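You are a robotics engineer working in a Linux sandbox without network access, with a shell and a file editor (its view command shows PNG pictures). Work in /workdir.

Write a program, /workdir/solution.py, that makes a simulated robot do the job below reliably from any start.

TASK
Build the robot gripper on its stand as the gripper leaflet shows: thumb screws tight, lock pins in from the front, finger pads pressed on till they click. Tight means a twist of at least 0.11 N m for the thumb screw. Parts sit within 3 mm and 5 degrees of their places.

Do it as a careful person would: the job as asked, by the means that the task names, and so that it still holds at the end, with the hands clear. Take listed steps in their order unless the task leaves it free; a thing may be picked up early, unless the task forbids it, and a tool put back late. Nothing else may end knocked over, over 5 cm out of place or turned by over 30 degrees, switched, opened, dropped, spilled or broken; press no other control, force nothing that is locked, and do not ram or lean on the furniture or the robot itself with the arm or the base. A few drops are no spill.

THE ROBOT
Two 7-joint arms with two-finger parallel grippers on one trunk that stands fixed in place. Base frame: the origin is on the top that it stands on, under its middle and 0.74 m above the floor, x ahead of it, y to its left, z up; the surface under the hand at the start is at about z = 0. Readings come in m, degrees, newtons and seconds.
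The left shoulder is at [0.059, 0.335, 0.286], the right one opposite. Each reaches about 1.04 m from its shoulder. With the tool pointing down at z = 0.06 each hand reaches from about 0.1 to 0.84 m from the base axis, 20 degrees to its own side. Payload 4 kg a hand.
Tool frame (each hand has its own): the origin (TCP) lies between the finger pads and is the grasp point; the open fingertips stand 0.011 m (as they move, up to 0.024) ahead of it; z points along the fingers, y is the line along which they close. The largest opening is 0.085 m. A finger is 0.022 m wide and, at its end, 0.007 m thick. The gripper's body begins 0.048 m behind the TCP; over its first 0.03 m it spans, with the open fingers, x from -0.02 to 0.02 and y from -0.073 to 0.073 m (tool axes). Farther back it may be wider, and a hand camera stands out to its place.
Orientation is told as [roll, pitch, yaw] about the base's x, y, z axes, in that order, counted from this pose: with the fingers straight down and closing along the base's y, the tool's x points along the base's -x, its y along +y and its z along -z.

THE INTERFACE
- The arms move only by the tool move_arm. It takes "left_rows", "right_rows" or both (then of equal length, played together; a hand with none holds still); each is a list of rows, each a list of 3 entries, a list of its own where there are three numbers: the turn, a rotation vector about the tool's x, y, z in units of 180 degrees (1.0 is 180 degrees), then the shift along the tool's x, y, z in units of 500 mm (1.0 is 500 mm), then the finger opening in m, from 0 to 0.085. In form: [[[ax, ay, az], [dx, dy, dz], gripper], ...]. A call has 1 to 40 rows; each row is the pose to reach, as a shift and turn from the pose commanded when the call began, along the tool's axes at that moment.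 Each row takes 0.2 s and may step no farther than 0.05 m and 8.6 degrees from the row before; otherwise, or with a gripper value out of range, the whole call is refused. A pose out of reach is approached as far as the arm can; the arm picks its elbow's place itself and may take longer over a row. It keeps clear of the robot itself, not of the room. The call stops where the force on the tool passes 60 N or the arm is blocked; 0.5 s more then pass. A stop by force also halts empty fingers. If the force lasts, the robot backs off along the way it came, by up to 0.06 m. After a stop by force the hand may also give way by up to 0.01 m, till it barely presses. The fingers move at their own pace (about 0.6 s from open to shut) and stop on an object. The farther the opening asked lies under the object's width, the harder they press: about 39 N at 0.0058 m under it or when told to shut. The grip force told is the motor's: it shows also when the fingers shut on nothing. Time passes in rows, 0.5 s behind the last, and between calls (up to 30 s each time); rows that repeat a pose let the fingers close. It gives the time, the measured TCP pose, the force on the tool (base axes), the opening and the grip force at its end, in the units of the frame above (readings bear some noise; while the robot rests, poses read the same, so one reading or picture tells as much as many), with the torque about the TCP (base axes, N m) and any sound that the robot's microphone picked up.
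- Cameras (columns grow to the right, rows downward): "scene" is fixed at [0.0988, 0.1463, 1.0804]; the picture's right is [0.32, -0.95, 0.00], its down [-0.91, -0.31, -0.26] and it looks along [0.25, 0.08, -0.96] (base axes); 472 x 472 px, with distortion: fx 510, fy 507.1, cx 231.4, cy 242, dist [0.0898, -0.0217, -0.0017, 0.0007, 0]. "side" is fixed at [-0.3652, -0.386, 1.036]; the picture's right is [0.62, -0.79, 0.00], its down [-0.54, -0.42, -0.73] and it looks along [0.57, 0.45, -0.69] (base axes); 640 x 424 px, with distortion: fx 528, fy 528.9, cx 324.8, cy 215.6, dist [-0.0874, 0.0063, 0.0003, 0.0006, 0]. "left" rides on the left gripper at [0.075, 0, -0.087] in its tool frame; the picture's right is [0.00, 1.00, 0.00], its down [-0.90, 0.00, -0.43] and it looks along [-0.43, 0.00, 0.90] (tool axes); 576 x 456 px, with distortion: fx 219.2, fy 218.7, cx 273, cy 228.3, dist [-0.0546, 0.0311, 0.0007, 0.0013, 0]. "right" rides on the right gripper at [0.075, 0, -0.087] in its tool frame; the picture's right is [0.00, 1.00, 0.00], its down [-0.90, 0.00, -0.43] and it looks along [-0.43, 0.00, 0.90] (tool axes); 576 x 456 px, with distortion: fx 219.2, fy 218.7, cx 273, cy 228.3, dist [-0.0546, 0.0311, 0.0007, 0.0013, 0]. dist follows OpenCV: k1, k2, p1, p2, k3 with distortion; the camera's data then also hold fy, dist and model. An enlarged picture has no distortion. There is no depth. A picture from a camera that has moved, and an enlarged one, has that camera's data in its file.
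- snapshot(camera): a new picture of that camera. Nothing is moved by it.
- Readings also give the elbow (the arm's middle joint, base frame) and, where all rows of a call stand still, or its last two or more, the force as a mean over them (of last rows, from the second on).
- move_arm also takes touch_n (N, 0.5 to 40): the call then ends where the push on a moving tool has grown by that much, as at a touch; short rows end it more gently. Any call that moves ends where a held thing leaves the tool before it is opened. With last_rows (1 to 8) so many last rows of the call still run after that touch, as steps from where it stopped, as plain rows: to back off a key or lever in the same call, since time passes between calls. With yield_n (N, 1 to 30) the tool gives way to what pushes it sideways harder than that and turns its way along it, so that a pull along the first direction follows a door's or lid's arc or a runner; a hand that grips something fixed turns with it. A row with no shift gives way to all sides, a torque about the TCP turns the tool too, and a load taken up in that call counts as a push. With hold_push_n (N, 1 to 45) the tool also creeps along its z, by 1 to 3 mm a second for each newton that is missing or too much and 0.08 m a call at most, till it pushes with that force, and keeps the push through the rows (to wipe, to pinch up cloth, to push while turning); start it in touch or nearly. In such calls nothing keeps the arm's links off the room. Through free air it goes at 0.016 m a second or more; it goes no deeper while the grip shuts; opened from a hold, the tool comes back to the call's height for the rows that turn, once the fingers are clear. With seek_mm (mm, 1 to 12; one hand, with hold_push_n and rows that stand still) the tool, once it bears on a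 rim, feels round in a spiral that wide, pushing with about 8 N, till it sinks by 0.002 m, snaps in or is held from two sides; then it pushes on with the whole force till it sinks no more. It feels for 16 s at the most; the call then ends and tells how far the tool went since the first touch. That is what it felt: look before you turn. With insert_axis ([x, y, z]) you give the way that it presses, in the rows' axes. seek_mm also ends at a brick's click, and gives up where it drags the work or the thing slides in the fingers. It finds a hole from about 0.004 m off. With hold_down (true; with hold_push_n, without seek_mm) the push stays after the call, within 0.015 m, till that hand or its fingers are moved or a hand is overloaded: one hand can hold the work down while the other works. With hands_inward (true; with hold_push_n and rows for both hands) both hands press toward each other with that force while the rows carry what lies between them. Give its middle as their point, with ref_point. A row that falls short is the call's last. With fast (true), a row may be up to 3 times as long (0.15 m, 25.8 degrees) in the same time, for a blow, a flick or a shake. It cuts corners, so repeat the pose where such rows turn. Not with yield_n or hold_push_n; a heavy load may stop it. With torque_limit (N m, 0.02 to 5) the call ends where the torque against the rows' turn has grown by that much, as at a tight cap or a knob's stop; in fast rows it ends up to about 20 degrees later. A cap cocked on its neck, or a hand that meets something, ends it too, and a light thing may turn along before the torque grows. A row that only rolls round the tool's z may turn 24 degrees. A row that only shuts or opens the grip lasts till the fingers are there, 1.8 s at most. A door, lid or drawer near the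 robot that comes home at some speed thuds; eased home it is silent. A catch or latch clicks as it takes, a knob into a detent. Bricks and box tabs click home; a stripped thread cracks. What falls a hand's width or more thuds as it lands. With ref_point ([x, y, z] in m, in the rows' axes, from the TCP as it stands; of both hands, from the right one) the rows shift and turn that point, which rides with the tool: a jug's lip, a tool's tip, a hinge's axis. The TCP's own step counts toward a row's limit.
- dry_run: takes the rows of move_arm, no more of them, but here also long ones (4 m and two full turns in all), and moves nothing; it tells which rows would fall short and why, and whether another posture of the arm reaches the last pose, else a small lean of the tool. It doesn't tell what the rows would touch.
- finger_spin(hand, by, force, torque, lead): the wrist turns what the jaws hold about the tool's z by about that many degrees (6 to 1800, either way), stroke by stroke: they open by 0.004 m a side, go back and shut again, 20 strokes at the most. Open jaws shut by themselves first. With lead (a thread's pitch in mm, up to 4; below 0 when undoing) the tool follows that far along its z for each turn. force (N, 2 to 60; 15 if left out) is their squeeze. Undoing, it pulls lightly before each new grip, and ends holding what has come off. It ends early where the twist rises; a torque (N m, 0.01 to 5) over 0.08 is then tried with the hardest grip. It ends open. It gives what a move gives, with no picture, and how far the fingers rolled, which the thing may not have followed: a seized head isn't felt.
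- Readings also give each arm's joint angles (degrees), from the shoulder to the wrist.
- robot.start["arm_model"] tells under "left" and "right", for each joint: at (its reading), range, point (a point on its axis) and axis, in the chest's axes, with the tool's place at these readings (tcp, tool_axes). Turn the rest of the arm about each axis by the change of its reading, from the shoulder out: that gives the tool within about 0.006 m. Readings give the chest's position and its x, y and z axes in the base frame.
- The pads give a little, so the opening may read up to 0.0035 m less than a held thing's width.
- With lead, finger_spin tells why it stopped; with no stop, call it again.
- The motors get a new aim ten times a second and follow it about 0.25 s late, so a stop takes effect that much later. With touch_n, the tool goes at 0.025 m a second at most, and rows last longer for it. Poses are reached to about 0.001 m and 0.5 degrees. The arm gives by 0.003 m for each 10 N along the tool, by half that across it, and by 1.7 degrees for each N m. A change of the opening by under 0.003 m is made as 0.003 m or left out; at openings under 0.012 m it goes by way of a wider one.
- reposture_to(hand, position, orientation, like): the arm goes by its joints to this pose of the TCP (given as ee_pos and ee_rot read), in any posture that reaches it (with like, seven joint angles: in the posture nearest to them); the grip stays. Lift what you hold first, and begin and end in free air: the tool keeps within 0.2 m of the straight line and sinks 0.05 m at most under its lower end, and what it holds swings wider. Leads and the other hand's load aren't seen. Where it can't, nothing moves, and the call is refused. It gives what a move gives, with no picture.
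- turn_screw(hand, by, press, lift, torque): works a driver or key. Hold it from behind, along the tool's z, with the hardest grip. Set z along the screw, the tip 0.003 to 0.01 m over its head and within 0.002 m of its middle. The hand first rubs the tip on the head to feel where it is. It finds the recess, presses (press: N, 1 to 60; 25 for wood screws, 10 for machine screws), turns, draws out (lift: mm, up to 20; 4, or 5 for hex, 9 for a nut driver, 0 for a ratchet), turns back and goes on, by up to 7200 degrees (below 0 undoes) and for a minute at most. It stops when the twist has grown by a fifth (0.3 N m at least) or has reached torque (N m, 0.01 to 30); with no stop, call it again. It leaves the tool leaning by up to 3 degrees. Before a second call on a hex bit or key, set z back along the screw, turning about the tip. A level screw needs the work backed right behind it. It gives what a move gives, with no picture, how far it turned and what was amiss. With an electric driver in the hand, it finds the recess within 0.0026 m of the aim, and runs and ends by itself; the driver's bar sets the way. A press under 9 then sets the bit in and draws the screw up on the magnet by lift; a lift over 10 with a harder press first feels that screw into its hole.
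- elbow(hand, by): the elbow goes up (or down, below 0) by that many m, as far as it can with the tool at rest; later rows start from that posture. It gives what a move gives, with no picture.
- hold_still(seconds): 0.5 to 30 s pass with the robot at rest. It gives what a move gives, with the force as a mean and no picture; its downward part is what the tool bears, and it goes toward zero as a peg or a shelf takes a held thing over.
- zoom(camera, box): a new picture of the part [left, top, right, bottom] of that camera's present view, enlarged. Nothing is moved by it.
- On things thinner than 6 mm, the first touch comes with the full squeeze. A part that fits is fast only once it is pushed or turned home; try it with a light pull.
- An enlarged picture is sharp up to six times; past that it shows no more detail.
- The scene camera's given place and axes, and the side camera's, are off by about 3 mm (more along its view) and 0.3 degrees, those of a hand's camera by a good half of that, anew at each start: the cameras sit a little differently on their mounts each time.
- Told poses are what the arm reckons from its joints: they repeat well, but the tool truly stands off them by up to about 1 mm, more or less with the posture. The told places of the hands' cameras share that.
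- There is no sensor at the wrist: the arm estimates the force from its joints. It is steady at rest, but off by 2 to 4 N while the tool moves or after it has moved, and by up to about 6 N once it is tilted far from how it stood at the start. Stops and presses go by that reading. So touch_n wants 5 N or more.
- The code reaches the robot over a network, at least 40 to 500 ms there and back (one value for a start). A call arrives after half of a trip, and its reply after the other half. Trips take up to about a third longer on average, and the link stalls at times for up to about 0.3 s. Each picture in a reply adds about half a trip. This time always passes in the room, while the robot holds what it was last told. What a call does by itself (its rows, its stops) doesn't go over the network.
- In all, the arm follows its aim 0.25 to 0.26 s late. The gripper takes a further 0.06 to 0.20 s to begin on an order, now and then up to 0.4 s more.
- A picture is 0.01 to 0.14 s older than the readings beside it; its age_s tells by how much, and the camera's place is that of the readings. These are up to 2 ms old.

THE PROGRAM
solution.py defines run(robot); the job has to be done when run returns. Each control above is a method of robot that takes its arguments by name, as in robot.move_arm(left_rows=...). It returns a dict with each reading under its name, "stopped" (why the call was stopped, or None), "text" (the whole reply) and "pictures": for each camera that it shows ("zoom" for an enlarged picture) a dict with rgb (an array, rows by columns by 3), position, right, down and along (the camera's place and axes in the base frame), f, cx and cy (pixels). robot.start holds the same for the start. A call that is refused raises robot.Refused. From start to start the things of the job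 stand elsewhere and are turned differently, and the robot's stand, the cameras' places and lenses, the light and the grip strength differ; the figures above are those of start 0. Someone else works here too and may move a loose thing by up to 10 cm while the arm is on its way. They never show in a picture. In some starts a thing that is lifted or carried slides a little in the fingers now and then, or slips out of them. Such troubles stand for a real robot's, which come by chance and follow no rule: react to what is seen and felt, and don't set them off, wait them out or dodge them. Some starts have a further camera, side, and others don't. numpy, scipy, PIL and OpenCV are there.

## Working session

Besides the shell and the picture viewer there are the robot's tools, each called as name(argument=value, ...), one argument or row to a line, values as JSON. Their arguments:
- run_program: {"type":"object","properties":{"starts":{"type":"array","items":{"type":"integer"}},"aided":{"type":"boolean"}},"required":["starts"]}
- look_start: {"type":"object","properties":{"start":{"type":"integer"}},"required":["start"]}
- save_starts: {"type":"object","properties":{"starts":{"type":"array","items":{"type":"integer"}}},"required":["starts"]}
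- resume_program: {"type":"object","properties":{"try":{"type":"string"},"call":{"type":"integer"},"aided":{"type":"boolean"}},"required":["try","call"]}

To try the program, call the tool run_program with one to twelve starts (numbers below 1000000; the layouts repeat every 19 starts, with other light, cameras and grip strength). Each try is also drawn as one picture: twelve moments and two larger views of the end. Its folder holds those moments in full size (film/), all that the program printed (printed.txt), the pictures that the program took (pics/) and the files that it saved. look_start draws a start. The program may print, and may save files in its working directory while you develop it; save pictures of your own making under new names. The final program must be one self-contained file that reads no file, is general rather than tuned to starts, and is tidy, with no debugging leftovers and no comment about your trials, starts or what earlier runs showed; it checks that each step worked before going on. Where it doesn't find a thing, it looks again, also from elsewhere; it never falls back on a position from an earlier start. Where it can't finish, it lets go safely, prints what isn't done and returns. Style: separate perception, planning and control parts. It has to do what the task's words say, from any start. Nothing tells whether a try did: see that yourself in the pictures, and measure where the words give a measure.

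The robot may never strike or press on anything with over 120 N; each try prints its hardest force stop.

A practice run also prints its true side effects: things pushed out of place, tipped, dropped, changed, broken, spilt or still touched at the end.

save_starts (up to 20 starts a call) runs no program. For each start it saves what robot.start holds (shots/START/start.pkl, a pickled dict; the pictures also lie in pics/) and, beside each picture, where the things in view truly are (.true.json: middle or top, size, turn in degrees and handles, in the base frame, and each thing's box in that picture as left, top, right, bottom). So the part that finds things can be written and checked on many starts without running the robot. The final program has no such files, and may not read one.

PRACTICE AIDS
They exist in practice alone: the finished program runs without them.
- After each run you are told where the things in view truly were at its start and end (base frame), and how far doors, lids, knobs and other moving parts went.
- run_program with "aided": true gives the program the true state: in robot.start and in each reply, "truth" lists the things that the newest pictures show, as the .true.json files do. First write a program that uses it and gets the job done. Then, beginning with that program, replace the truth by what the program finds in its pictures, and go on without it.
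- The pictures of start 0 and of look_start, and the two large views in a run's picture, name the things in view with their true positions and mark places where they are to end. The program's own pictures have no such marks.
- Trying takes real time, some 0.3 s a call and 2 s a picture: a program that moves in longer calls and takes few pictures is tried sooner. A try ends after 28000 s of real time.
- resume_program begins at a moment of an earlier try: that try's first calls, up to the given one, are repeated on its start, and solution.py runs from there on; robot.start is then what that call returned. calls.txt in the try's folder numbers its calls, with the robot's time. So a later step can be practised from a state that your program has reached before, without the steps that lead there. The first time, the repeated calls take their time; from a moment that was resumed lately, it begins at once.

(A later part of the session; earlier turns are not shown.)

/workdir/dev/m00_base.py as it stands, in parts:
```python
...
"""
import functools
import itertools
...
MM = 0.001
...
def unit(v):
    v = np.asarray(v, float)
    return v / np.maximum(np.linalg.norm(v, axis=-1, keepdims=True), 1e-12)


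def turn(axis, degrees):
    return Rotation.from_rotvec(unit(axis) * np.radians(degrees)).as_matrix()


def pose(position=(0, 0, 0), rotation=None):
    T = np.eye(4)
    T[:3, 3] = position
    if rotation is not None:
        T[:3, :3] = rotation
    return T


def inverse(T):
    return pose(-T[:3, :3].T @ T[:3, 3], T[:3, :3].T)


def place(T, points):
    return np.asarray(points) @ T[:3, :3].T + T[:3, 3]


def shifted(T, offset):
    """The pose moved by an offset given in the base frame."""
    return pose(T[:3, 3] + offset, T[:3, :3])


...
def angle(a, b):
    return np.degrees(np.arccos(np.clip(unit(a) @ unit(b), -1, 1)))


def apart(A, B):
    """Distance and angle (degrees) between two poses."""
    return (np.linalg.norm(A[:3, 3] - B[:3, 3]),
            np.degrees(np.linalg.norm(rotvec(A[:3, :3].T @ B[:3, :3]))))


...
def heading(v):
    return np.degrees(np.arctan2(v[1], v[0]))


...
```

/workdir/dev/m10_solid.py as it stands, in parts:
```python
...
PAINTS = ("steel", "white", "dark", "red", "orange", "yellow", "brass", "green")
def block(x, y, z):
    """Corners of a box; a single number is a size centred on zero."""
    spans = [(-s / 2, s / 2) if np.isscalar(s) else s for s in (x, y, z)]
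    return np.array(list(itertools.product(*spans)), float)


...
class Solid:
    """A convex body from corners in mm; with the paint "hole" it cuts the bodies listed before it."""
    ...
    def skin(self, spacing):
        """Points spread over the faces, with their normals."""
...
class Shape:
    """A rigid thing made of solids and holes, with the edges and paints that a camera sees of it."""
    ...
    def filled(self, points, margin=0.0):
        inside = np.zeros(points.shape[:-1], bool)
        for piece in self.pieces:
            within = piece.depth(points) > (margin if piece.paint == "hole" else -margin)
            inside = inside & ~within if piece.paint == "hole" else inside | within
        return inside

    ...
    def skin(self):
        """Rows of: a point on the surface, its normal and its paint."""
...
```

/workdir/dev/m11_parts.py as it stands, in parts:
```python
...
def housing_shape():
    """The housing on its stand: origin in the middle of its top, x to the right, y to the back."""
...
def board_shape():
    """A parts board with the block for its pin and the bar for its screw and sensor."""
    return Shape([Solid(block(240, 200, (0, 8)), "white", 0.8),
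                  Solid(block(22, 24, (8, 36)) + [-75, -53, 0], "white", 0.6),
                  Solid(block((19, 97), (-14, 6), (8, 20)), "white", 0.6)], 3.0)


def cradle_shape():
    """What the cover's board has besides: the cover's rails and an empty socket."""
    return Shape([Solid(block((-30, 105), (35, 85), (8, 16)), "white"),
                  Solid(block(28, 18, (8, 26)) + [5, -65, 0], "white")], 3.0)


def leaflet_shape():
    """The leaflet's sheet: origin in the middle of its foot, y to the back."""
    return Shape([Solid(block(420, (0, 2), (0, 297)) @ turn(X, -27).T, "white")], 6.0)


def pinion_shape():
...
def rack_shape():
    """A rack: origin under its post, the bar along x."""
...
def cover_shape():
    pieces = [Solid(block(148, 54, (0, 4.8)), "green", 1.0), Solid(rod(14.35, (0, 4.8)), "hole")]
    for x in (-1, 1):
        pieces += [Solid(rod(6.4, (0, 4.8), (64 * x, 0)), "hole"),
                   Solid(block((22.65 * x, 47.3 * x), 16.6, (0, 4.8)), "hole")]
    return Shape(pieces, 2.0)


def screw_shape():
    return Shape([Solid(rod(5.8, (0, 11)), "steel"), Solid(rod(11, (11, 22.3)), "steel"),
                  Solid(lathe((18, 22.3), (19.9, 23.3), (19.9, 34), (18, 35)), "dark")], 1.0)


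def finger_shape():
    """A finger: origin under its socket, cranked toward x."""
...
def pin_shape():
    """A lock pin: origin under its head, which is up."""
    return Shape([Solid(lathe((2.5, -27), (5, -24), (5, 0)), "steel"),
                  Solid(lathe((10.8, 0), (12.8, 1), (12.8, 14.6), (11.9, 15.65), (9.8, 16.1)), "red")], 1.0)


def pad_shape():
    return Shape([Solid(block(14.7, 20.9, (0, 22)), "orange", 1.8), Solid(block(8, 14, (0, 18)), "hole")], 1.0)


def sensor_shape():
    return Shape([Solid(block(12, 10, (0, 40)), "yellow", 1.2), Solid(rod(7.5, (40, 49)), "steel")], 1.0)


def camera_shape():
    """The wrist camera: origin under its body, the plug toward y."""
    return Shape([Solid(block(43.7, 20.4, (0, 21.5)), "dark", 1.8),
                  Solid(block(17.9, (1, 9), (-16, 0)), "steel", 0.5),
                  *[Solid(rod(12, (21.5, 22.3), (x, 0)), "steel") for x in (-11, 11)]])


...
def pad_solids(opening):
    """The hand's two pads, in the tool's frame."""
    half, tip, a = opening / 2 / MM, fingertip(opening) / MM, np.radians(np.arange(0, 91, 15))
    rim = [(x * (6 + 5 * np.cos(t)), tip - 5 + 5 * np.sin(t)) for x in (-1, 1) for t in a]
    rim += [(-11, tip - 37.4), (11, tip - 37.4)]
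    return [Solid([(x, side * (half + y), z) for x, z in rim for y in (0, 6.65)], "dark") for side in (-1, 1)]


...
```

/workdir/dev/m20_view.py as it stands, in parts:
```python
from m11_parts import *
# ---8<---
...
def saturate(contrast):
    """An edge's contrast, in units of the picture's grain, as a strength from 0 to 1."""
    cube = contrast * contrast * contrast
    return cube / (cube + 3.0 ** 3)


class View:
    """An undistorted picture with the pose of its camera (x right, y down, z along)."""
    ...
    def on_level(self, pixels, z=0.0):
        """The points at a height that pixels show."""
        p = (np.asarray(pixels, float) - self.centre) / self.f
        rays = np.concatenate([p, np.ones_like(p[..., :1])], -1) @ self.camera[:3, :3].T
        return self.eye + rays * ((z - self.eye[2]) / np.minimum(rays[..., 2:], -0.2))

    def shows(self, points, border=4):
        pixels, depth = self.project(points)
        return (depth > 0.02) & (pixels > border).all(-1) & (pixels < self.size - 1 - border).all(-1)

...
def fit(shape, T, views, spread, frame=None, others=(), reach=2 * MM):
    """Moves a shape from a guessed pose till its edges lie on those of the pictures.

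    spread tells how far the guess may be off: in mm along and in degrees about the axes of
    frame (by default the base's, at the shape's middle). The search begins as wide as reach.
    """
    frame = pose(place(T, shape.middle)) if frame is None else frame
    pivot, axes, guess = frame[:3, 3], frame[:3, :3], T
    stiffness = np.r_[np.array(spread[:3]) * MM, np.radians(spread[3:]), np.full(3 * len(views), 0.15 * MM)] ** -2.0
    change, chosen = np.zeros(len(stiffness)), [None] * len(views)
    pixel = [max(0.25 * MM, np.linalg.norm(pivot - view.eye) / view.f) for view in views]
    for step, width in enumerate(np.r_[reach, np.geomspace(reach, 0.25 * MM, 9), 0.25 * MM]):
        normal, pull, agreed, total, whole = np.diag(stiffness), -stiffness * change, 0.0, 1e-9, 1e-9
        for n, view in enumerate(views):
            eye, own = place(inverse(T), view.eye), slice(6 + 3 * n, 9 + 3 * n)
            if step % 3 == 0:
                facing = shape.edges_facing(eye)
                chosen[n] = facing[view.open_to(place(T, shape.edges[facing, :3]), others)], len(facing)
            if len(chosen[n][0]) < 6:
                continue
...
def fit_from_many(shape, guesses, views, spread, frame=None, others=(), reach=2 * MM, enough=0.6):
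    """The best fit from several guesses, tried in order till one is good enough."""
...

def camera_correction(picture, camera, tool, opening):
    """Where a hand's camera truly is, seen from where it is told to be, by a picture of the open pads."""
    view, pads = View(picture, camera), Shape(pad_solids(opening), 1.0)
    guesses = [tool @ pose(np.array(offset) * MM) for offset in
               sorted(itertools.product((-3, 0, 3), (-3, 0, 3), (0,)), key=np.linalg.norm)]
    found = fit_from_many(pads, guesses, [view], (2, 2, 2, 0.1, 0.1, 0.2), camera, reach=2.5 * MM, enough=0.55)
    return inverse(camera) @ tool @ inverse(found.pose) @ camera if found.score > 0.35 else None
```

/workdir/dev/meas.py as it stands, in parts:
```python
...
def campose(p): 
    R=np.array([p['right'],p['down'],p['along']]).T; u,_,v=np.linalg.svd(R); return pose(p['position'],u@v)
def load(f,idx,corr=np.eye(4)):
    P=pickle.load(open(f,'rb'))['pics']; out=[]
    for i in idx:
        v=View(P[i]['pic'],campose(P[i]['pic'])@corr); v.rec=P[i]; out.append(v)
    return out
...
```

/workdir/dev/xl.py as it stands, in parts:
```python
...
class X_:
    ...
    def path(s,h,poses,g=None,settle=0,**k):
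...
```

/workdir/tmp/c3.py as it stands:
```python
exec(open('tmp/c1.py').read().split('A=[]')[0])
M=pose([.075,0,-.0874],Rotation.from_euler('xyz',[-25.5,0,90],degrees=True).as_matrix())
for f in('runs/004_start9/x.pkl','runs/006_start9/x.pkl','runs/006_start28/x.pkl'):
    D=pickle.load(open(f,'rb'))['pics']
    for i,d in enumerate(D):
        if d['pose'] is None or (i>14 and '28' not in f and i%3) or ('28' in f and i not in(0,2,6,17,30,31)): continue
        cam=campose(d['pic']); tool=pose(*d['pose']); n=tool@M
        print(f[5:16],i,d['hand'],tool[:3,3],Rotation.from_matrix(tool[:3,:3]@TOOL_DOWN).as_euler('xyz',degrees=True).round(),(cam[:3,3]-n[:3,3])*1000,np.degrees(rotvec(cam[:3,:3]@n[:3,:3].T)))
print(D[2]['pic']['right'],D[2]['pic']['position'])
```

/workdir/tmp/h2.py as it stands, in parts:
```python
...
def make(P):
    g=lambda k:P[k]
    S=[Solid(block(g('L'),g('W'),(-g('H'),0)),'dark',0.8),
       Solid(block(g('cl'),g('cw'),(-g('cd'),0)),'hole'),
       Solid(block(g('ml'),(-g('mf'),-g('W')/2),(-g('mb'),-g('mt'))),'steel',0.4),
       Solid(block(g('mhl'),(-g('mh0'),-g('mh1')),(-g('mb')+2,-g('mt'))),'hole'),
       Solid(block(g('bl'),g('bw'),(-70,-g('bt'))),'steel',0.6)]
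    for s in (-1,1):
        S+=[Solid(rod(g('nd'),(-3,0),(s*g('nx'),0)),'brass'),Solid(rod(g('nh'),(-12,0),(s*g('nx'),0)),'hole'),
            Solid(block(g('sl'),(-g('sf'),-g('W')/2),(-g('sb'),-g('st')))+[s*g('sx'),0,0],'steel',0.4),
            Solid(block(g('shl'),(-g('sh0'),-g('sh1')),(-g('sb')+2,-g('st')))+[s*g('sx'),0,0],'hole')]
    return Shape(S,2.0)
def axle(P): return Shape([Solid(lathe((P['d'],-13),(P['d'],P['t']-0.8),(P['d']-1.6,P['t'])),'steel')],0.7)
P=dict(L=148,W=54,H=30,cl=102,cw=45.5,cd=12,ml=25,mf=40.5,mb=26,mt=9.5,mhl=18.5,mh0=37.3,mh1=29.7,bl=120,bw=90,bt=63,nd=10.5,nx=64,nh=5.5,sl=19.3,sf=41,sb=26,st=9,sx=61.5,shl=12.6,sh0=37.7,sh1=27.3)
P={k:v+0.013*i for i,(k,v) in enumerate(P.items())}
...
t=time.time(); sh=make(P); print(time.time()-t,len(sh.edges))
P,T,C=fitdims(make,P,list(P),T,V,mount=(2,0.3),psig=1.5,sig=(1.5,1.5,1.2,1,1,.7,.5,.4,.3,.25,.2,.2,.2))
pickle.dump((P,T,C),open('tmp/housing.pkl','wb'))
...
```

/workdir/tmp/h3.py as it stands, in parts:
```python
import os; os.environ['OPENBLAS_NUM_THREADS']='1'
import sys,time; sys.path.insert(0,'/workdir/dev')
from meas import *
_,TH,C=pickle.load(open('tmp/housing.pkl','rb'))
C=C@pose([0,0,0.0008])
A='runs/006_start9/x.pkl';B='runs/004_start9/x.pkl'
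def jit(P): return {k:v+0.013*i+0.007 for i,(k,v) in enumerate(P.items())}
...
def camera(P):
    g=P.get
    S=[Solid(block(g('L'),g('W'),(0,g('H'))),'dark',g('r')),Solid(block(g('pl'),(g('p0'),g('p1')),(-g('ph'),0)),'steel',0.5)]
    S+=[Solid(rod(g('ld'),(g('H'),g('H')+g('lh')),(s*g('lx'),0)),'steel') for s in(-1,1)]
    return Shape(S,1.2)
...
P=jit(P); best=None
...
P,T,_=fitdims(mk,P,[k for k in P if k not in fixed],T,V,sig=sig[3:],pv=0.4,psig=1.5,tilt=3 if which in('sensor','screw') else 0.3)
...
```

```bash
cd /workdir; sed -i "s/d\['pose'\] is None/d.get('pose') is None/" tmp/c3.py; python tmp/c3.py
```

```text
004_start9/ 1 left [0.42 0.35 0.33] [-0. -0. -0.] [-0.85 -1.45  0.03] [0.05 0.06 0.08]
004_start9/ 2 right [ 0.43 -0.4   0.31] [ 0.  0. -0.] [0.1  1.47 0.4 ] [-0.09 -0.02  0.05]
004_start9/ 4 right [ 0.4  -0.11  0.15] [-0. -0. -0.] [0.45 1.32 0.33] [-0.01  0.01  0.07]
004_start9/ 5 right [ 0.37 -0.13  0.15] [  0.   0. -43.] [0.43 0.57 0.47] [0.09 0.09 0.06]
004_start9/ 6 right [ 0.37 -0.13  0.15] [  0.   0. -43.] [0.16 1.4  0.21] [-0.01 -0.04  0.07]
004_start9/ 7 right [ 0.35 -0.06  0.15] [-0.  0. 90.] [ 0.38  0.9  -0.1 ] [-0.07  0.01  0.01]
004_start9/ 8 right [ 0.3  -0.28  0.13] [   0.    0. -180.] [0.51 1.08 0.44] [-0.05 -0.04 -0.02]
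004_start9/ 9 right [ 0.35 -0.33  0.13] [  0.  -0. -90.] [0.27 1.25 0.23] [ 0.02 -0.04 -0.03]
004_start9/ 10 right [ 0.4  -0.28  0.13] [-0. -0. -0.] [0.05 1.55 0.03] [-0.06 -0.07  0.01]
004_start9/ 11 right [ 0.26 -0.3   0.12] [-0. -0. -0.] [0.25 1.25 0.03] [-0.04 -0.01  0.02]
004_start9/ 12 right [ 0.25 -0.32  0.12] [ -0.   0. -25.] [-0.21  1.14  0.3 ] [-0.05 -0.06  0.08]
004_start9/ 13 right [ 0.24 -0.32  0.12] [ -0.   0. -32.] [-0.06  1.63  0.31] [-0.   -0.01  0.02]
004_start9/ 14 right [ 0.24 -0.35  0.12] [ -1.   0. -76.] [0.25 1.25 0.09] [-0.01 -0.03  0.02]
004_start9/ 15 right [ 0.27 -0.48  0.12] [ -0.   0. -90.] [-0.16  1.    0.3 ] [-0.05 -0.07 -0.03]
004_start9/ 18 right [ 0.34 -0.45  0.11] [  0.  -0. -90.] [0.33 1.35 0.43] [0.04 0.01 0.05]
004_start9/ 21 right [ 0.21 -0.5   0.11] [  0.  -0. -90.] [0.25 0.95 0.53] [-0.   -0.02 -0.02]
004_start9/ 24 right [ 0.21 -0.19  0.11] [ -0.  -0. -90.] [0.26 1.25 0.23] [-0.01 -0.03  0.05]
006_start9/ 0 right [ 0.26 -0.13  0.15] [  0. -30.   0.] [0.12 1.1  0.4 ] [-0.02 -0.02  0.04]
006_start9/ 1 right [ 0.35 -0.06  0.15] [  0. -30. -90.] [0.25 1.21 0.12] [0.02 0.   0.01]
006_start9/ 2 right [ 0.29 -0.08  0.15] [ -0. -30. -45.] [-0.19  1.26  0.11] [-0.05  0.02  0.02]
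006_start9/ 3 right [ 0.34 -0.22  0.15] [  0. -30.  90.] [0.01 1.25 0.31] [-0.08 -0.05 -0.  ]
006_start9/ 4 right [ 0.4  -0.13  0.17] [-0.  0.  0.] [-0.1   1.18  0.3 ] [-0.05 -0.06 -0.02]
006_start9/ 5 right [ 0.34 -0.19  0.17] [  0.  -0. -90.] [0.15 1.05 0.13] [-0.   -0.03 -0.05]
006_start9/ 6 right [ 0.29 -0.14  0.17] [ -0.  -0. 180.] [0.05 0.91 0.33] [ 0.02 -0.13  0.07]
006_start9/ 7 right [ 0.34 -0.08  0.17] [ 0.  0. 90.] [-0.11  1.25  0.37] [-0.06 -0.09 -0.03]
006_start9/ 8 right [0.36 0.04 0.11] [ -0. -35. -32.] [0.19 1.31 0.33] [-0.05 -0.01  0.03]
006_start9/ 9 right [ 0.38 -0.06  0.11] [ -0. -35.  58.] [-0.15  1.16  0.02] [-0.03 -0.01 -0.  ]
006_start9/ 10 right [0.37 0.03 0.11] [  0.  -0. 148.] [0.21 1.25 0.43] [-0.04 -0.08 -0.02]
006_start9/ 11 right [ 0.28 -0.12  0.11] [   0.  -35. -164.] [0.28 1.12 0.32] [-0.01 -0.08 -0.01]
006_start9/ 12 right [ 0.23 -0.21  0.11] [ -0. -35. 106.] [0.45 1.48 0.23] [-0.07 -0.04  0.04]
006_start9/ 13 right [ 0.19 -0.07  0.11] [ -0. -35. -74.] [-0.1   1.38  0.23] [ 0.01 -0.05  0.07]
006_start9/ 14 right [ 0.31 -0.36  0.14] [ -0. -35.  65.] [0.09 1.25 0.32] [-0.1   0.01  0.  ]
006_start9/ 15 right [ 0.39 -0.2   0.14] [  -0.  -35. -115.] [0.01 1.31 0.43] [-0.02 -0.05  0.  ]
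006_start9/ 18 right [ 0.43 -0.18  0.1 ] [  0. -35.   5.] [0.27 1.42 0.32] [-0.06  0.01 -0.02]
006_start9/ 21 right [ 0.1  -0.01  0.1 ] [  0.  -0. 180.] [0.05 1.16 0.23] [ 0.   -0.03 -0.02]
006_start9/ 24 right [0.28 0.03 0.12] [  0. -35. 175.] [0.12 1.03 0.24] [-0.01 -0.1  -0.02]
006_start9/ 27 right [0.24 0.17 0.12] [ -0. -35. 175.] [0.2  0.99 0.32] [ 0.02 -0.03 -0.02]
006_start28 0 left [0.33 0.14 0.35] [ -0. -70. -90.] [-1.92 -0.35  0.3 ] [-0.06 -0.06 -0.02]
006_start28 2 right [ 0.33 -0.08  0.25] [ -0.   0. -90.] [1.32 0.75 0.37] [-0.05 -0.04  0.  ]
006_start28 6 right [ 0.33 -0.08  0.25] [ -0.   0. -90.] [1.32 0.75 0.37] [-0.05 -0.04  0.  ]
006_start28 17 right [ 0.43 -0.08  0.25] [ -0. -35.   0.] [1.27 0.79 0.32] [-0.08 -0.04 -0.03]
006_start28 30 right [ 0.22 -0.    0.29] [  -0.  -35. -180.] [1.33 0.56 0.34] [-0.06 -0.1  -0.04]
006_start28 31 right [ 0.14 -0.17  0.29] [  0. -35. 130.] [1.62 1.06 0.62] [-0.15 -0.06  0.15]
[ 1. -0. -0.] [ 0.33 -0.    0.34]
```

```bash
cd /workdir; python - <<'E'
s=open('dev/meas.py').read()
s=s.replace("v=View(P[i]['pic'],campose(P[i]['pic'])@corr)","v=View(P[i]['pic'],pose(*P[i]['pose'])@MOUNT@corr)")
s=s.replace("def load(","MOUNT=pose([.07547,.00067,-.0875],Rotation.from_euler('xyz',[-25.5,0,90],degrees=True).as_matrix()@turn(Z,0.07))\ndef load(")
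open('dev/meas.py','w').write(s)
s=open('tmp/h2.py').read()
s=s.replace("'dark',0.8)","'dark',g('r'))").replace("P=dict(L=148,W=54,H=30,","P=dict(r=1.3,L=148,W=54,H=33.3,").replace("mb=26,","mb=28.6,").replace("sb=26,","sb=28.6,").replace("mount=(2,0.3)","mount=(0.1,0.2)").replace("import sys,time;","import os; os.environ['OPENBLAS_NUM_THREADS']='1'\nimport sys,time;")
open('tmp/h2.py','w').write(s)
s=open('tmp/h3.py').read()
s=s.replace("C=C@pose([0,0,0.0008])\n","")
open('tmp/h3.py','w').write(s)
E
python tmp/h2.py; for w in rack finger camera pinion; do (echo $w; python tmp/h3.py $w) > tmp/o_$w.txt 2>&1 & done; wait; for w in rack2 pad pad2 screw sensor pin cover; do (echo $w; python tmp/h3.py $w) > tmp/o_$w.txt 2>&1 ; done; cat tmp/o_*.txt | grep -v "per view"
```

```text
0.08168673515319824 1952
T [ 358.11 -140.88   69.25] [  0.04  -0.03 -90.08]
score [0.7  0.7  0.7  0.72 0.7  0.7  0.71 0.68 0.73 0.71 0.76 0.73] rms [0.17 0.15 0.17 0.16 0.16 0.16 0.15 0.16 0.15 0.15 0.14 0.13]
r=1.00(0.14)  L=147.87(0.18)  W=53.85(0.08)  H=33.53(0.12)  cl=101.18(0.13)  cw=44.75(0.07)  cd=11.81(0.08)  ml=25.43(0.11)  mf=40.69(0.07)  mb=28.80(0.15)  mt=9.84(0.09)  mhl=18.57(0.13)  mh0=37.32(0.07)  mh1=27.42(0.09)  bl=119.58(0.17)  bw=90.18(0.12)  bt=62.59(0.11)  nd=10.67(0.11)  nx=64.21(0.09)  nh=5.60(0.12)  sl=19.55(0.08)  sf=41.57(0.06)  sb=28.79(0.11)  st=9.90(0.07)  sx=62.13(0.07)  shl=12.60(0.10)  sh0=38.30(0.07)  sh1=26.97(0.08)
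mount [-0.    0.03 -0.03] [ 0.06 -0.02  0.05] [0.09 0.09 0.1 ]
per view [[-0.1, 0.3, 0.3], [-0.3, 0.7, -0.2], [-0.7, 0.4, -0.1], [0.3, -0.8, 0.6], [0.4, 0.2, 0.3], [0.4, -0.3, 0.2], [-0.0, 0.0, 0.4], [-0.1, 0.5, 0.3], [0.4, 0.4, -0.2], [-0.1, -0.6, -0.4], [0.1, -0.6, -0.4], [-0.3, -0.2, -0.7]]
T [ 358.24 -140.75   70.53] [  0.02  -0.02 -88.34]
score [0.49 0.69 0.51 0.66 0.45 0.46 0.53 0.55 0.61 0.55 0.53 0.62] rms [0.22 0.12 0.23 0.14 0.23 0.24 0.22 0.19 0.18 0.21 0.22 0.16]
d=5.81(0.11)  t=-0.56(0.32)
per view [[-0.0, -0.0, 0.0], [0.0, -0.0, 0.0], [0.0, 0.0, -0.0], [0.0, 0.0, 0.0], [-0.0, 0.0, -0.0], [-0.0, 0.0, -0.0], [0.0, 0.0, -0.0], [0.0, -0.0, -0.0], [-0.0, 0.0, -0.0], [-0.0, -0.0, -0.0], [-0.0, -0.0, -0.0], [-0.0, 0.0, -0.0]]
camera
T [ 504.97 -171.46    9.02] [90.02  0.09 95.25]
score [0.76 0.64 0.72 0.77] rms [0.1  0.14 0.11 0.1 ]
L=43.49(0.20)  W=21.52(0.37)  H=21.55(0.13)  r=1.86(0.47)  pl=17.79(0.18)  p0=1.47(0.21)  p1=9.35(0.18)  ph=16.04(0.14)  ld=12.02(1.49)  lh=0.53(0.42)  lx=10.95(1.48)
cover
T [ 334.65 -405.34   15.75] [ -0.24  -0.17 -86.12]
score [0.77 0.86 0.8 ] rms [0.1  0.08 0.09]
L=148.42(0.91)  W=54.02(0.33)  H=3.94(0.39)  c=14.37(0.18)  d=6.45(0.17)  x=64.23(0.41)  w0=22.69(0.17)  w1=47.44(0.30)  wy=16.67(0.14)
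finger
T [ 353.48 -279.77    7.18] [ -0.09   0.06 155.02]
score [0.62 0.59 0.6  0.63 0.55] rms [0.13 0.15 0.14 0.13 0.15]
bx=21.60(0.20)  by=25.62(0.16)  bh=24.22(0.37)  r=1.47(0.50)  s0=9.82(0.15)  s1=9.56(0.48)  sy=18.76(0.15)  nx=13.17(0.19)  n0=45.49(0.75)  n1=50.55(0.35)  c=14.84(0.18)  r2=0.05(0.39)  tx=7.97(0.18)  ty=13.95(0.20)  H=68.88(0.38)  ct=14.72(0.22)  r3=1.79(0.50)  hd=5.35(0.54)  hz=9.68(0.50)
pad
T [ 207.68 -451.63    7.2 ] [  0.01   0.04 -86.12]
score [0.8  0.76 0.75] rms [0.1  0.09 0.11]
a=14.96(0.19)  b=21.11(0.27)  H=22.06(0.69)  r=2.00(0.51)
pad2
T [149.48  44.44   6.4 ] [-0.02 -0.04  5.62]
score [0.8  0.84 0.83] rms [0.1  0.08 0.09]
a=14.40(0.45)  b=20.88(0.24)  H=22.64(0.39)  r=1.49(0.61)
pin
T [175.4  178.91   7.58] [  0.1    0.01 -95.07]
score [0.82 0.8  0.78] rms [0.1  0.09 0.09]
a=21.83(0.15)  b=23.89(0.16)  h=28.09(0.21)  d=12.69(0.20)  h0=11.18(0.24)  h1=27.36(0.17)  z=17.74(0.23)  sd=5.27(0.93)  t0=12.17(1.24)  t1=15.69(0.38)  td=2.45(0.73)
pinion
T [163.52 -10.95   7.97] [ -0.03  -0.06 -11.34]
score [0.86 0.87 0.84 0.71] rms [0.08 0.08 0.08 0.11]
root=19.22(0.18)  h=10.94(0.18)  hub=14.06(0.12)  H=23.90(0.19)  bore=6.37(0.23)  w0=3.01(0.26)  w1=3.29(0.14)  w2=1.07(0.17)  tip=13.67(0.07)
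rack
T [ 210.28 -111.57   -0.17] [  0.1   -0.03 -73.82]
score [0.76 0.67 0.69 0.4  0.73 0.56] rms [0.1  0.11 0.11 0.18 0.12 0.15]
x0=8.75(0.12)  x1=62.81(0.18)  yb=21.85(0.12)  yr=14.67(0.15)  h=11.47(0.13)  bx=8.82(0.12)  by=7.81(0.15)  px=11.78(0.17)  py=15.69(0.14)  H=35.60(0.21)  r=0.73(0.42)  hd=5.45(0.54)  hz=26.68(0.44)  t0=12.99(0.11)  p=6.28(0.02)  w0=5.16(0.14)  w1=1.37(0.13)  yt=10.43(0.13)
rack2
T [442.4   19.63  -0.16] [  -0.01    0.1  -121.82]
score [0.8  0.66] rms [0.09 0.13]
x0=8.96(0.18)  x1=62.87(0.27)  yb=21.85(0.19)  yr=14.37(0.26)  h=11.24(0.18)  bx=7.94(0.18)  by=7.64(0.23)  px=11.86(0.26)  py=15.43(0.27)  H=35.62(0.34)  r=0.74(0.65)  hd=5.48(0.52)  hz=26.60(0.43)  t0=12.98(0.19)  p=6.29(0.04)  w0=5.17(0.33)  w1=1.39(0.32)  yt=10.28(0.25)
screw
T [214.66  65.83  19.23] [-0.13  0.04  1.8 ]
score [0.84 0.84] rms [0.09 0.09]
k=19.86(0.21)  k0=11.30(0.33)  k1=24.00(0.33)  c=11.03(0.32)
sensor
T [209.25  14.16   9.67] [ -1.07  -0.05 -95.77]
score [0.7  0.6  0.54] rms [0.11 0.12 0.15]
a=11.93(0.21)  b=9.19(0.46)  h=39.31(0.58)  r=0.47(0.51)  d=7.45(0.22)  H=46.52(0.57)
```

```bash
cd /workdir; python - <<'E'
s=open('dev/m20_view.py').read()
s=s.replace("""    stiffness = np.r_[np.array(spread[:3]) * MM, np.radians(spread[3:]), np.full(3 * len(views), 0.15 * MM)] ** -2.0
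    change, chosen = np.zeros(len(stiffness)), [None] * len(views)
    pixel = [max(0.25 * MM, np.linalg.norm(pivot - view.eye) / view.f) for view in views]
""","""    distances = np.array([np.linalg.norm(place(T, shape.middle) - view.eye) for view in views])
    sway = np.maximum(0.08 * MM, 0.003 * (distances - 0.13)) * (len(views) > 1) + 1e-6
    stiffness = np.r_[np.array(spread[:3]) * MM, np.radians(spread[3:]), np.repeat(sway, 3)] ** -2.0
    change, chosen = np.zeros(len(stiffness)), [None] * len(views)
    pixel = np.maximum(0.25 * MM, distances / [view.f for view in views])
""")
s=s[:s.index("def camera_correction")]+'''def camera_mount(picture, told, opening):
    """Where a hand's camera truly sits on its tool, from a picture of the open pads (None: not seen)."""
    guesses = [pose(np.array(offset) * MM) for offset in
               sorted(itertools.product((-3, 0, 3), (-3, 0, 3), (0,)), key=np.linalg.norm)]
    found = fit_from_many(Shape(pad_solids(opening), 1.0), guesses, [View(picture, told)],
                          (2, 2, 2, 0.1, 0.1, 0.2), told, reach=2.5 * MM, enough=0.55)
    return inverse(found.pose) @ told if found.score > 0.35 else None
'''
open('dev/m20_view.py','w').write(s)
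E
cat > dev/m12_kinds.py <<'E'
from m11_parts import *
# ---8<---
class Kind:
    """A kind of part: its shape, where it may be gripped and where it belongs.

    Every part goes in along its own -z. turns: how many times it matches itself round z.
    pinches: (box in mm, closing axis, cost). seats: its places, seen from the housing.
    host: the kind that receives it. travel: how far it goes in (mm). push: the force for that.
    """

    def __init__(self, name, shape, turns, pinches, seats, host, travel, push):
        self.name, self.shape, self.turns, self.pinches, self.seats = name, shape, turns, pinches, seats
        self.host, self.travel, self.push = host, travel * MM, push
        self.likenesses = np.array([pose(rotation=turn(Z, 360 * n / turns)) for n in range(turns)])

    @functools.cached_property
    def rests(self):
        """The ways it can lie on a flat top: (its up direction, the angle at which it tips), upright first."""
        low, high = self.shape.corners.min(0), self.shape.corners.max(0)
        cloud = low + (high - low) * np.random.default_rng(0).random((20000, 3))
        weight = cloud[self.shape.filled(cloud)].mean(0) * ([0, 0, 1] if self.turns > 1 else 1)
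        planes, found = Solid(self.shape.corners / MM, "steel").planes, []
        heights = -(planes[:, :3] @ weight + planes[:, 3])
        for normal, height in zip(planes[:, :3], heights):
            lean = planes[:, :3] @ normal
            room = (heights - height * lean) / np.sqrt(np.maximum(1 - lean ** 2, 1e-12))
            tips = np.degrees(np.arctan2(room[lean < 0.9999].min(), height))
            if tips > 2 and all(angle(S[:3, :3] @ -normal, up) > 12 for S in self.likenesses for up, _ in found):
                found.append((-normal, tips))
        return sorted(found, key=lambda rest: (rest[0][2] < 0.99, -rest[1]))

    def lying(self, up, yaw=0.0, at=(0, 0, 0)):
        """Its pose when it lies with that direction up, its middle over a point of the top."""
        R = turn(Z, yaw) @ Rotation.align_vectors([Z], [up])[0].as_matrix()
        middle = R @ self.shape.middle
        return pose(np.array(at) - [middle[0], middle[1], (self.shape.corners @ R.T)[:, 2].min()], R)

    def most_like(self, T, other):
        """The one of a pose's likenesses that is turned least from another pose."""
        if self.turns >= 24:
            x = T[:3, :3].T @ other[:3, 0]
            return T @ pose(rotation=turn(Z, heading(x)))
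        return min(T @ self.likenesses, key=lambda S: apart(S, other)[1])


def seat(x, y, z, yaw=0):
    return pose(np.array([x, y, z]) * MM, turn(Z, yaw))


def seat_pair(x, y, z):
    """A seat on the left and its mirror image, turned by half a turn."""
    return [seat(-x, y, z), seat(x, y, z, 180)]


HOUSING, BOARD, CRADLE, LEAFLET = housing_shape(), board_shape(), cradle_shape(), leaflet_shape()
HOUSING_TOP = 0.07

PINION = Kind("pinion", pinion_shape(), 12,
              [((14, 3, (11, 23.3)), 0, 0), ((27, 3, (0, 11)), 0, 2)],
              [seat(0, 0, -11.8)], None, 12.5, 8)
RACK = Kind("rack", rack_shape(), 1,
            [((11.9, 15, (11.5, 35)), 0, 0), ((11, 15.9, (11.5, 35)), 1, 0.5)],
            seat_pair(35, 0, -11.8), None, 12, 8)
COVER = Kind("cover", cover_shape(), 2,
             [(((x - 11, x + 11), 54, (0, 4.8)), 1, abs(x) / 40) for x in (0, -30, 30)],
             [seat(0, 0, 0)], None, 24, 8)
SCREW = Kind("thumb screw", screw_shape(), 24,
             [((19.9, 3, (23, 34.5)), 0, 0)],
             seat_pair(64, 0, -6.2), None, 11, 5)
FINGER = Kind("finger", finger_shape(), 1,
              [(((2, 21), 18.8, (36, 50)), 1, 0), (((11, 18.9), 13, (50.2, 67.5)), 0, 0.5),
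               ((20, 25.8, (2, 23)), 1, 1)],
              seat_pair(35, 0, 5.3), RACK, 19, 10)
PIN = Kind("lock pin", pin_shape(), 24,
           [((12.8, 3, (1, 15)), 0, 0)],
           [seat(x, -13, 14.85) @ pose(rotation=turn(X, 90)) for x in (-35, 35)], FINGER, 27, 20)
PAD = Kind("finger pad", pad_shape(), 2,
           [((14.7, 18, (2, 20.5)), 0, 0), ((12, 20.9, (2, 20.5)), 1, 0.2)],
           seat_pair(20.05, 0, 55.5), FINGER, 18, 28)
SENSOR = Kind("sensor", sensor_shape(), 2,
              [((12, 8, (20, 39)), 0, 0), ((10, 10, (20, 39)), 1, 0.3)],
              seat_pair(62, -32.9, -26), None, 16, 26)
CAMERA = Kind("wrist camera", camera_shape(), 1,
              [((43.7, 17, (2, 20)), 0, 0), ((40, 20.4, (2, 20)), 1, 0.5)],
              [seat(0, -37.9, -9.8)], None, 16, 26)
STEPS = (PINION, RACK, COVER, SCREW, FINGER, PIN, PAD, SENSOR, CAMERA)
E
sed -i 's/from m11_parts import/from m12_kinds import/' dev/m20_view.py
cat > dev/m21_search.py <<'E'
from m20_view import *
# ---8<---
class Overhead:
    """What pictures from one eye show, redrawn as if it looked straight down at the bench.

    Its maps tell, cell by cell, how strong an edge of each slant is, and which paints may be there.
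    """

    SLANTS, TILE, UNKNOWN = 8, 16, 55

    def __init__(self, views, cell):
        self.views, self.eye, self.cell = views, views[0].eye, cell
        spans = [np.clip(view.on_level(block((0, view.size[0]), (0, view.size[1]), 0)[:, :2])[:, :2],
                         self.eye[:2] - 0.6, self.eye[:2] + 0.6) for view in views]
        self.low = np.vstack(spans).min(0) - 2 * self.TILE * cell
        self.size = np.ceil((np.vstack(spans).max(0) - self.low) / cell).astype(int) + 2 * self.TILE
        self.maps = np.zeros((self.SLANTS + len(PAINTS), *self.size), np.uint8)
        self.known = np.zeros(self.size, bool)
        for view, span in zip(views, spans):
            first, last = ((np.array([span.min(0), span.max(0)]) - self.low) / cell).astype(int)
            self._draw(view, first, last - first + 1)
        edges = self.maps[:self.SLANTS].astype(np.float32)
        wide = np.array([cv2.dilate(e, np.ones((3, 3))) for e in edges])
        self.maps[:self.SLANTS] = 40 + np.maximum(edges, 0.6 * wide) - 0.35 * np.roll(wide, self.SLANTS // 2, 0)
        self.known &= ~self._covered(views[0].blockers)

    def _draw(self, view, first, cells):
        pixel = np.linalg.norm(view.on_level(view.size / 2) - self.eye) / view.f
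        fine = max(1, round(self.cell / pixel))
        start = np.r_[self.low + (first - 0.5 + 0.5 / fine) * self.cell, 0] - self.eye
        lens = np.array([[view.f, 0, view.centre[0]], [0, view.f, view.centre[1]], [0, 0, 1]])
        H = lens @ view.camera[:3, :3].T @ np.c_[Y * self.cell / fine, X * self.cell / fine, start]

        def level(image, how, border=cv2.BORDER_CONSTANT):
            return cv2.warpPerspective(image, H, tuple(int(n) for n in cells[::-1] * fine),
                                       flags=how | cv2.WARP_INVERSE_MAP, borderMode=border)

        def pooled(image):
            return cv2.dilate(image, np.ones((fine, fine)), anchor=(0, 0))[::fine, ::fine]

        inside = level(np.ones(view.size[::-1], np.uint8), cv2.INTER_NEAREST)
        tone = level(view.tone, cv2.INTER_LINEAR, cv2.BORDER_REPLICATE).astype(np.float32) / view.grain
        slopes = [cv2.Sobel(tone, -1, dx, 1 - dx, scale=1 / 8) for dx in (0, 1)]
        crisp = [g - 0.6 * cv2.blur(g, (9, 9)) for g in slopes]
        xx, yy, xy, cx, cy = (np.einsum("ijc,ijc->ij", a, b) for a, b in
                              (slopes[:1] * 2, slopes[1:] * 2, slopes, crisp[:1] * 2, crisp[1:] * 2))
        slant = np.arctan2(2 * xy, xx - yy)
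        rows, columns = np.indices(slant.shape, np.float32)
        across = np.sin(slant / 2), np.cos(slant / 2)
        crest = np.all([xx + yy >= cv2.remap(xx + yy, columns + s * across[0], rows + s * across[1],
                                             cv2.INTER_LINEAR) for s in (-1, 1)], 0)
        strength = 100 * saturate(np.sqrt(np.minimum(xx + yy, cx + cy))) * crest * inside
        paints = level(view.paints, cv2.INTER_NEAREST)
        part = np.s_[first[0]:first[0] + cells[0], first[1]:first[1] + cells[1]]
        for n, layer in enumerate(self.maps):
            new = (strength * np.maximum(np.cos(slant - np.float32(2 * np.pi * n / self.SLANTS)), 0) ** 2
                   if n < self.SLANTS else ((paints >> (n - self.SLANTS)) & 1) * np.uint8(100))
            layer[part] = np.maximum(layer[part], pooled(new))
        self.known[part] |= pooled(inside) > 0

    def cells(self, points):
        """Where on the maps points appear."""
        drop = np.maximum(self.eye[2] - points[..., 2:], 0.01)
        return (self.eye[:2] - self.low + (points[..., :2] - self.eye[:2]) * self.eye[2] / drop) / self.cell

    def _covered(self, things):
        mask = np.zeros(self.size, np.uint8)
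        for shape, T in things:
            for solid in shape.solids:
                corners = np.clip(self.cells(place(T, solid.corners)), -5000, 5000)
                cv2.fillConvexPoly(mask, cv2.convexHull(corners[:, ::-1].round().astype(np.int32)), 1)
        return cv2.dilate(mask, np.ones((3, 3))) > 0

    def without(self, things):
        """A copy in which the given (shape, pose) pairs, and all that isn't seen, say nothing."""
        other = copy.copy(self)
        other.known = self.known & ~self._covered(things)
        other.maps = np.where(other.known, self.maps, np.uint8(self.UNKNOWN))
        return other

    def sees(self, point):
        i, j = np.clip(self.cells(point).round(), 0, self.size - 1).astype(int)
        return self.known[i, j]

    def _marks(self, shape, poses):
        """For each pose, the map and the cell that each of the shape's marks falls on."""
        R, t = poses[:, :3, :3], poses[:, None, :3, 3]
        marks = shape.marks(unit((self.eye - t) @ R - shape.middle)[:, 0])
        points = marks[..., :3] @ R.swapaxes(1, 2) + t
        along, ray = marks[..., 3:6] @ R.swapaxes(1, 2), points - self.eye
        tangent = along[..., :2] - ray[..., :2] * along[..., 2:] / ray[..., 2:]
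        slant = np.round(np.arctan2(tangent[..., 0], -tangent[..., 1]) / np.pi * self.SLANTS) % self.SLANTS
        return np.where(marks[..., 6] < 0, slant, self.SLANTS + marks[..., 6]).astype(int), self.cells(points)

    @staticmethod
    def _score(values):
        edges = values[:, :Shape.EDGE_MARKS].sum(1, np.uint16) / np.float32(100 * Shape.EDGE_MARKS) - 0.4
        paint = values[:, Shape.EDGE_MARKS:].sum(1, np.uint16) / np.float32(100 * Shape.PAINT_MARKS)
        return edges * np.minimum(paint + 0.1, 1)

    def rate(self, shape, poses):
        """How well the shape matches at each pose."""
        layers, cells = self._marks(shape, poses)
        cells = np.clip(cells.round(), 0, self.size - 1).astype(int)
        return self._score(self.maps[layers, cells[..., 0], cells[..., 1]])

    def _promising(self, shape, area):
        """The middles of the tiles that have edges and the shape's paint about them."""
        paints = np.bincount(shape.skin[:, 6].astype(int), minlength=len(PAINTS)) * ([0.2] + [1] * (len(PAINTS) - 1))
        painted = (self.maps[self.SLANTS + np.argmax(paints)] == 100).astype(np.uint8)
        busy = (self.maps[:self.SLANTS].max(0) > 110) & (cv2.dilate(painted, np.ones((3, 3))) > 0)
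        span = int(self.TILE + 1.2 * shape.radius / self.cell)
        count = cv2.boxFilter(busy.astype(np.float32), -1, (span, span), normalize=False)
        tiles = np.argwhere(count[self.TILE // 2::self.TILE, self.TILE // 2::self.TILE]
                            > 1.5 * shape.radius / self.cell) * self.TILE + self.TILE // 2
        return [(tile, spot) for tile, spot in zip(tiles, self.low + tiles * self.cell)
                if np.all(np.abs(spot - area[0]) < area[1] + self.TILE * self.cell)]

    def scan(self, shape, stances, area):
        """Slides the shape, in each of the given poses about the origin, over an area (middle, half size).

        Gives (score, pose) for the best match in each tile.
        """
        windows = np.lib.stride_tricks.sliding_window_view(self.maps, (self.TILE, self.TILE), (1, 2))
        middle = np.mean([place(T, shape.middle) for T in stances], 0)
        shrink, found = 1 - middle[2] / self.eye[2], []
        for tile, spot in self._promising(shape, (self.eye[:2] + (area[0] - self.eye[:2]) / shrink, area[1] / shrink)):
            poses = stances.copy()
            poses[:, :2, 3] += self.eye[:2] + (spot - self.eye[:2]) * shrink - middle[:2]
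            layers, cells = self._marks(shape, poses)
            cells = np.clip(cells.round() - self.TILE // 2, 0, self.size - self.TILE).astype(int)
            scores = self._score(windows[layers, cells[..., 0], cells[..., 1]])
            n, i, j = np.unravel_index(np.argmax(scores), scores.shape)
            slide = (np.array([i, j]) - self.TILE // 2) * self.cell * shrink
            found.append((float(scores[n, i, j]), shifted(poses[n], np.r_[slide, 0])))
        return found


def shake(shape, T, overheads, rise, tilt):
    """Improves a match of the first overhead by the others: its height, then its whole pose."""
    middle, random = place(T, shape.middle), np.random.default_rng(0)
    ray = (overheads[0].eye - middle) / (overheads[0].eye - middle)[2]

    def rated(changes):
        poses = np.tile(np.eye(4), (len(changes), 1, 1))
        spins = Rotation.from_rotvec(changes[:, 3:]).as_matrix()
        poses[:, :3, :3] = spins @ T[:3, :3]
        poses[:, :3, 3] = middle + spins @ (T[:3, 3] - middle) + changes[:, :3] @ np.array([X, Y, ray])
        return np.mean([o.rate(shape, poses) for o in overheads], 0) - 0.5 * np.abs(changes[:, 2]), poses

    changes = np.outer(np.arange(*rise, 2) * MM, np.eye(6)[2])
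    best = changes[np.argmax(rated(changes)[0])]
    cell = overheads[0].cell
    spread = np.diag(np.r_[cell, cell, 2 * cell, np.radians([tilt, tilt]), 1.5 * cell / shape.radius] ** 2)
    for _ in range(6):
        changes = np.vstack([best, random.multivariate_normal(best, spread, 160)])
        scores, poses = rated(changes)
        elite = changes[np.argsort(-scores)[:16]]
        spread = 0.3 * spread + 0.7 * (elite - best).T @ (elite - best) / len(elite)
        best = elite.mean(0)
    scores, poses = rated(best[None])
    return scores[0], poses[0]


def views_of(shape, T, overheads, most=4):
    """The pictures that show most of a shape."""
    corners = place(T, shape.skin[::8, :3])
    shares = [(view.shows(corners).mean(), view) for o in overheads for view in o.views]
    return [view for share, view in sorted(shares, key=lambda pair: -pair[0])[:most] if share > 0.2]


def overlap(shape, T, other_shape, other):
    """The share of a shape's surface that lies within another's bodies."""
    return other_shape.filled(place(inverse(other) @ T, shape.skin[:, :3]), 0.5 * MM).mean()


def search(shape, stances, overheads, area, count, others=(), rise=(0, 1), tilt=0.01, good=0.5):
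    """Looks for up to count things of a shape; stances are groups of poses about the origin.

    rise (mm) and tilt (degrees) tell how much higher and how much more tilted they may be.
    """
    overheads = [o.without(others) for o in overheads]
    leads = sorted(((score, n, o, T) for o in overheads for n, group in enumerate(stances)
                    for score, T in o.scan(shape, group, area)), key=lambda lead: -lead[0])
    shaken, tried = [], []
    for score, n, first, T in leads:
        middle = place(T, shape.middle)
        if len(shaken) >= 3 * count + 2 * len(stances) + 3 or score < 0.22:
            break
        if sum(m == n and np.linalg.norm(middle - spot) < 0.5 * shape.radius for m, spot in tried) < 2:
            tried.append((n, middle))
            seeing = [first] + [o for o in overheads if o is not first and o.sees(middle)][:3]
            shaken.append(shake(shape, T, seeing, rise, tilt))
    found = []
    for score, T in sorted(shaken, key=lambda pair: -pair[0]):
        views = views_of(shape, T, overheads, 4 if shape.radius < 0.1 else 6)
        if views and (score > 0.85 * max(s for s, _ in shaken) or sum(s.score > good for s in distinct(shape, found)) < count):
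            found.append(fit(shape, T, views, (4, 4, 1 + rise[1] / 8, tilt, tilt, 6), None, others, overheads[0].cell))
    return distinct(shape, found)[:count]


def distinct(shape, sightings):
    """The best sightings that don't claim the same place."""
    kept = []
    for s in sorted(sightings, key=lambda s: -s.score):
        if all(overlap(shape, s.pose, shape, k.pose) < 0.12 and
               np.linalg.norm(place(s.pose, shape.middle) - place(k.pose, shape.middle)) > 0.3 * shape.radius
               for k in kept):
            kept.append(s)
    return kept


def stances_of(kind, ups, cell):
    """For each up direction, the kind's poses at all the yaws that a search has to try."""
    groups = []
    for up in ups:
        turns = kind.turns if abs(up[2]) > 0.999 else 1
        steps = max(1, round(max(36, 2.6 * kind.shape.radius / cell) / turns)) if turns < 24 else 1
        base = kind.lying(up, at=(0, 0, 0.004))
        groups.append(np.array([pose(rotation=turn(Z, 360 * n / steps / turns)) @ base for n in range(steps)]))
    return groups


def fixture_stances(z, yaws):
    """Poses of an upright thing whose front faces the robot, give or take some yaws."""
    return [np.array([pose((0, 0, z), turn(Z, yaw - 90)) for yaw in yaws])]
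E
sed -i 's/^import functools/import copy\nimport functools/' dev/m00_base.py
cat > tmp/k1.py <<'E'
import os; os.environ['OPENBLAS_NUM_THREADS']='1'
import sys,time,pickle; sys.path.insert(0,'/workdir/dev')
t=time.time()
from m21_search import *
print(time.time()-t)
np.set_printoptions(precision=2,suppress=True,linewidth=200)
for k in STEPS: print(k.name,len(k.shape.edges),len(k.shape.skin),[(u.round(2).tolist(),round(a)) for u,a in k.rests])
print(time.time()-t)
E
python tmp/k1.py
```

```text
0.5588970184326172
pinion 1236 1281 [([-0.0, -0.0, 1.0], 57), ([-0.0, -0.0, -1.0], 22), ([0.97, 0.26, -0.0], 10), ([0.86, 0.23, -0.46], 9), ([1.0, -0.0, 0.0], 2)]
rack 1016 482 [([0.0, 0.0, 1.0], 52), ([-0.0, 0.87, -0.49], 23), ([-0.39, -0.0, -0.92], 8), ([-0.0, 1.0, -0.0], 6), ([-0.35, -0.94, 0.0], 6), ([1.0, 0.0, 0.0], 4)]
cover 732 369 [([0.0, 0.0, 1.0], 85), ([0.0, 0.0, -1.0], 85), ([-0.0, 1.0, -0.0], 5)]
thumb screw 1176 712 [([0.0, -0.0, 1.0], 7), ([-0.0, 0.0, -1.0], 41), ([0.99, 0.13, 0.0], 7), ([0.95, 0.13, 0.29], 7)]
finger 766 528 [([-0.0, -0.0, 1.0], 12), ([-0.97, -0.0, 0.23], 41), ([0.89, 0.0, -0.45], 39), ([-0.0, -0.99, -0.13], 23), ([-0.0, 0.99, -0.13], 23)]
lock pin 1320 365 [([0.0, -0.0, 1.0], 2), ([0.0, 0.0, -1.0], 21), ([0.99, 0.13, 0.0], 8)]
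finger pad 392 1047 [([0.0, 0.0, 1.0], 32), ([1.0, 0.0, 0.0], 54), ([0.0, 0.0, -1.0], 36), ([-0.0, 1.0, -0.0], 35)]
sensor 512 481 [([0.0, 0.0, 1.0], 13), ([-0.0, 1.0, -0.0], 50), ([1.0, 0.0, 0.0], 40), ([0.0, -0.0, -1.0], 8)]
wrist camera 568 846 [([0.0, -1.0, 0.0], 42), ([-0.0, 1.0, -0.0], 39), ([-1.0, 0.0, -0.0], 22), ([0.0, 0.0, -1.0], 22), ([1.0, 0.0, 0.0], 22), ([-0.78, -0.0, 0.63], 15), ([0.78, -0.0, 0.63], 15)]
0.8791699409484863
```

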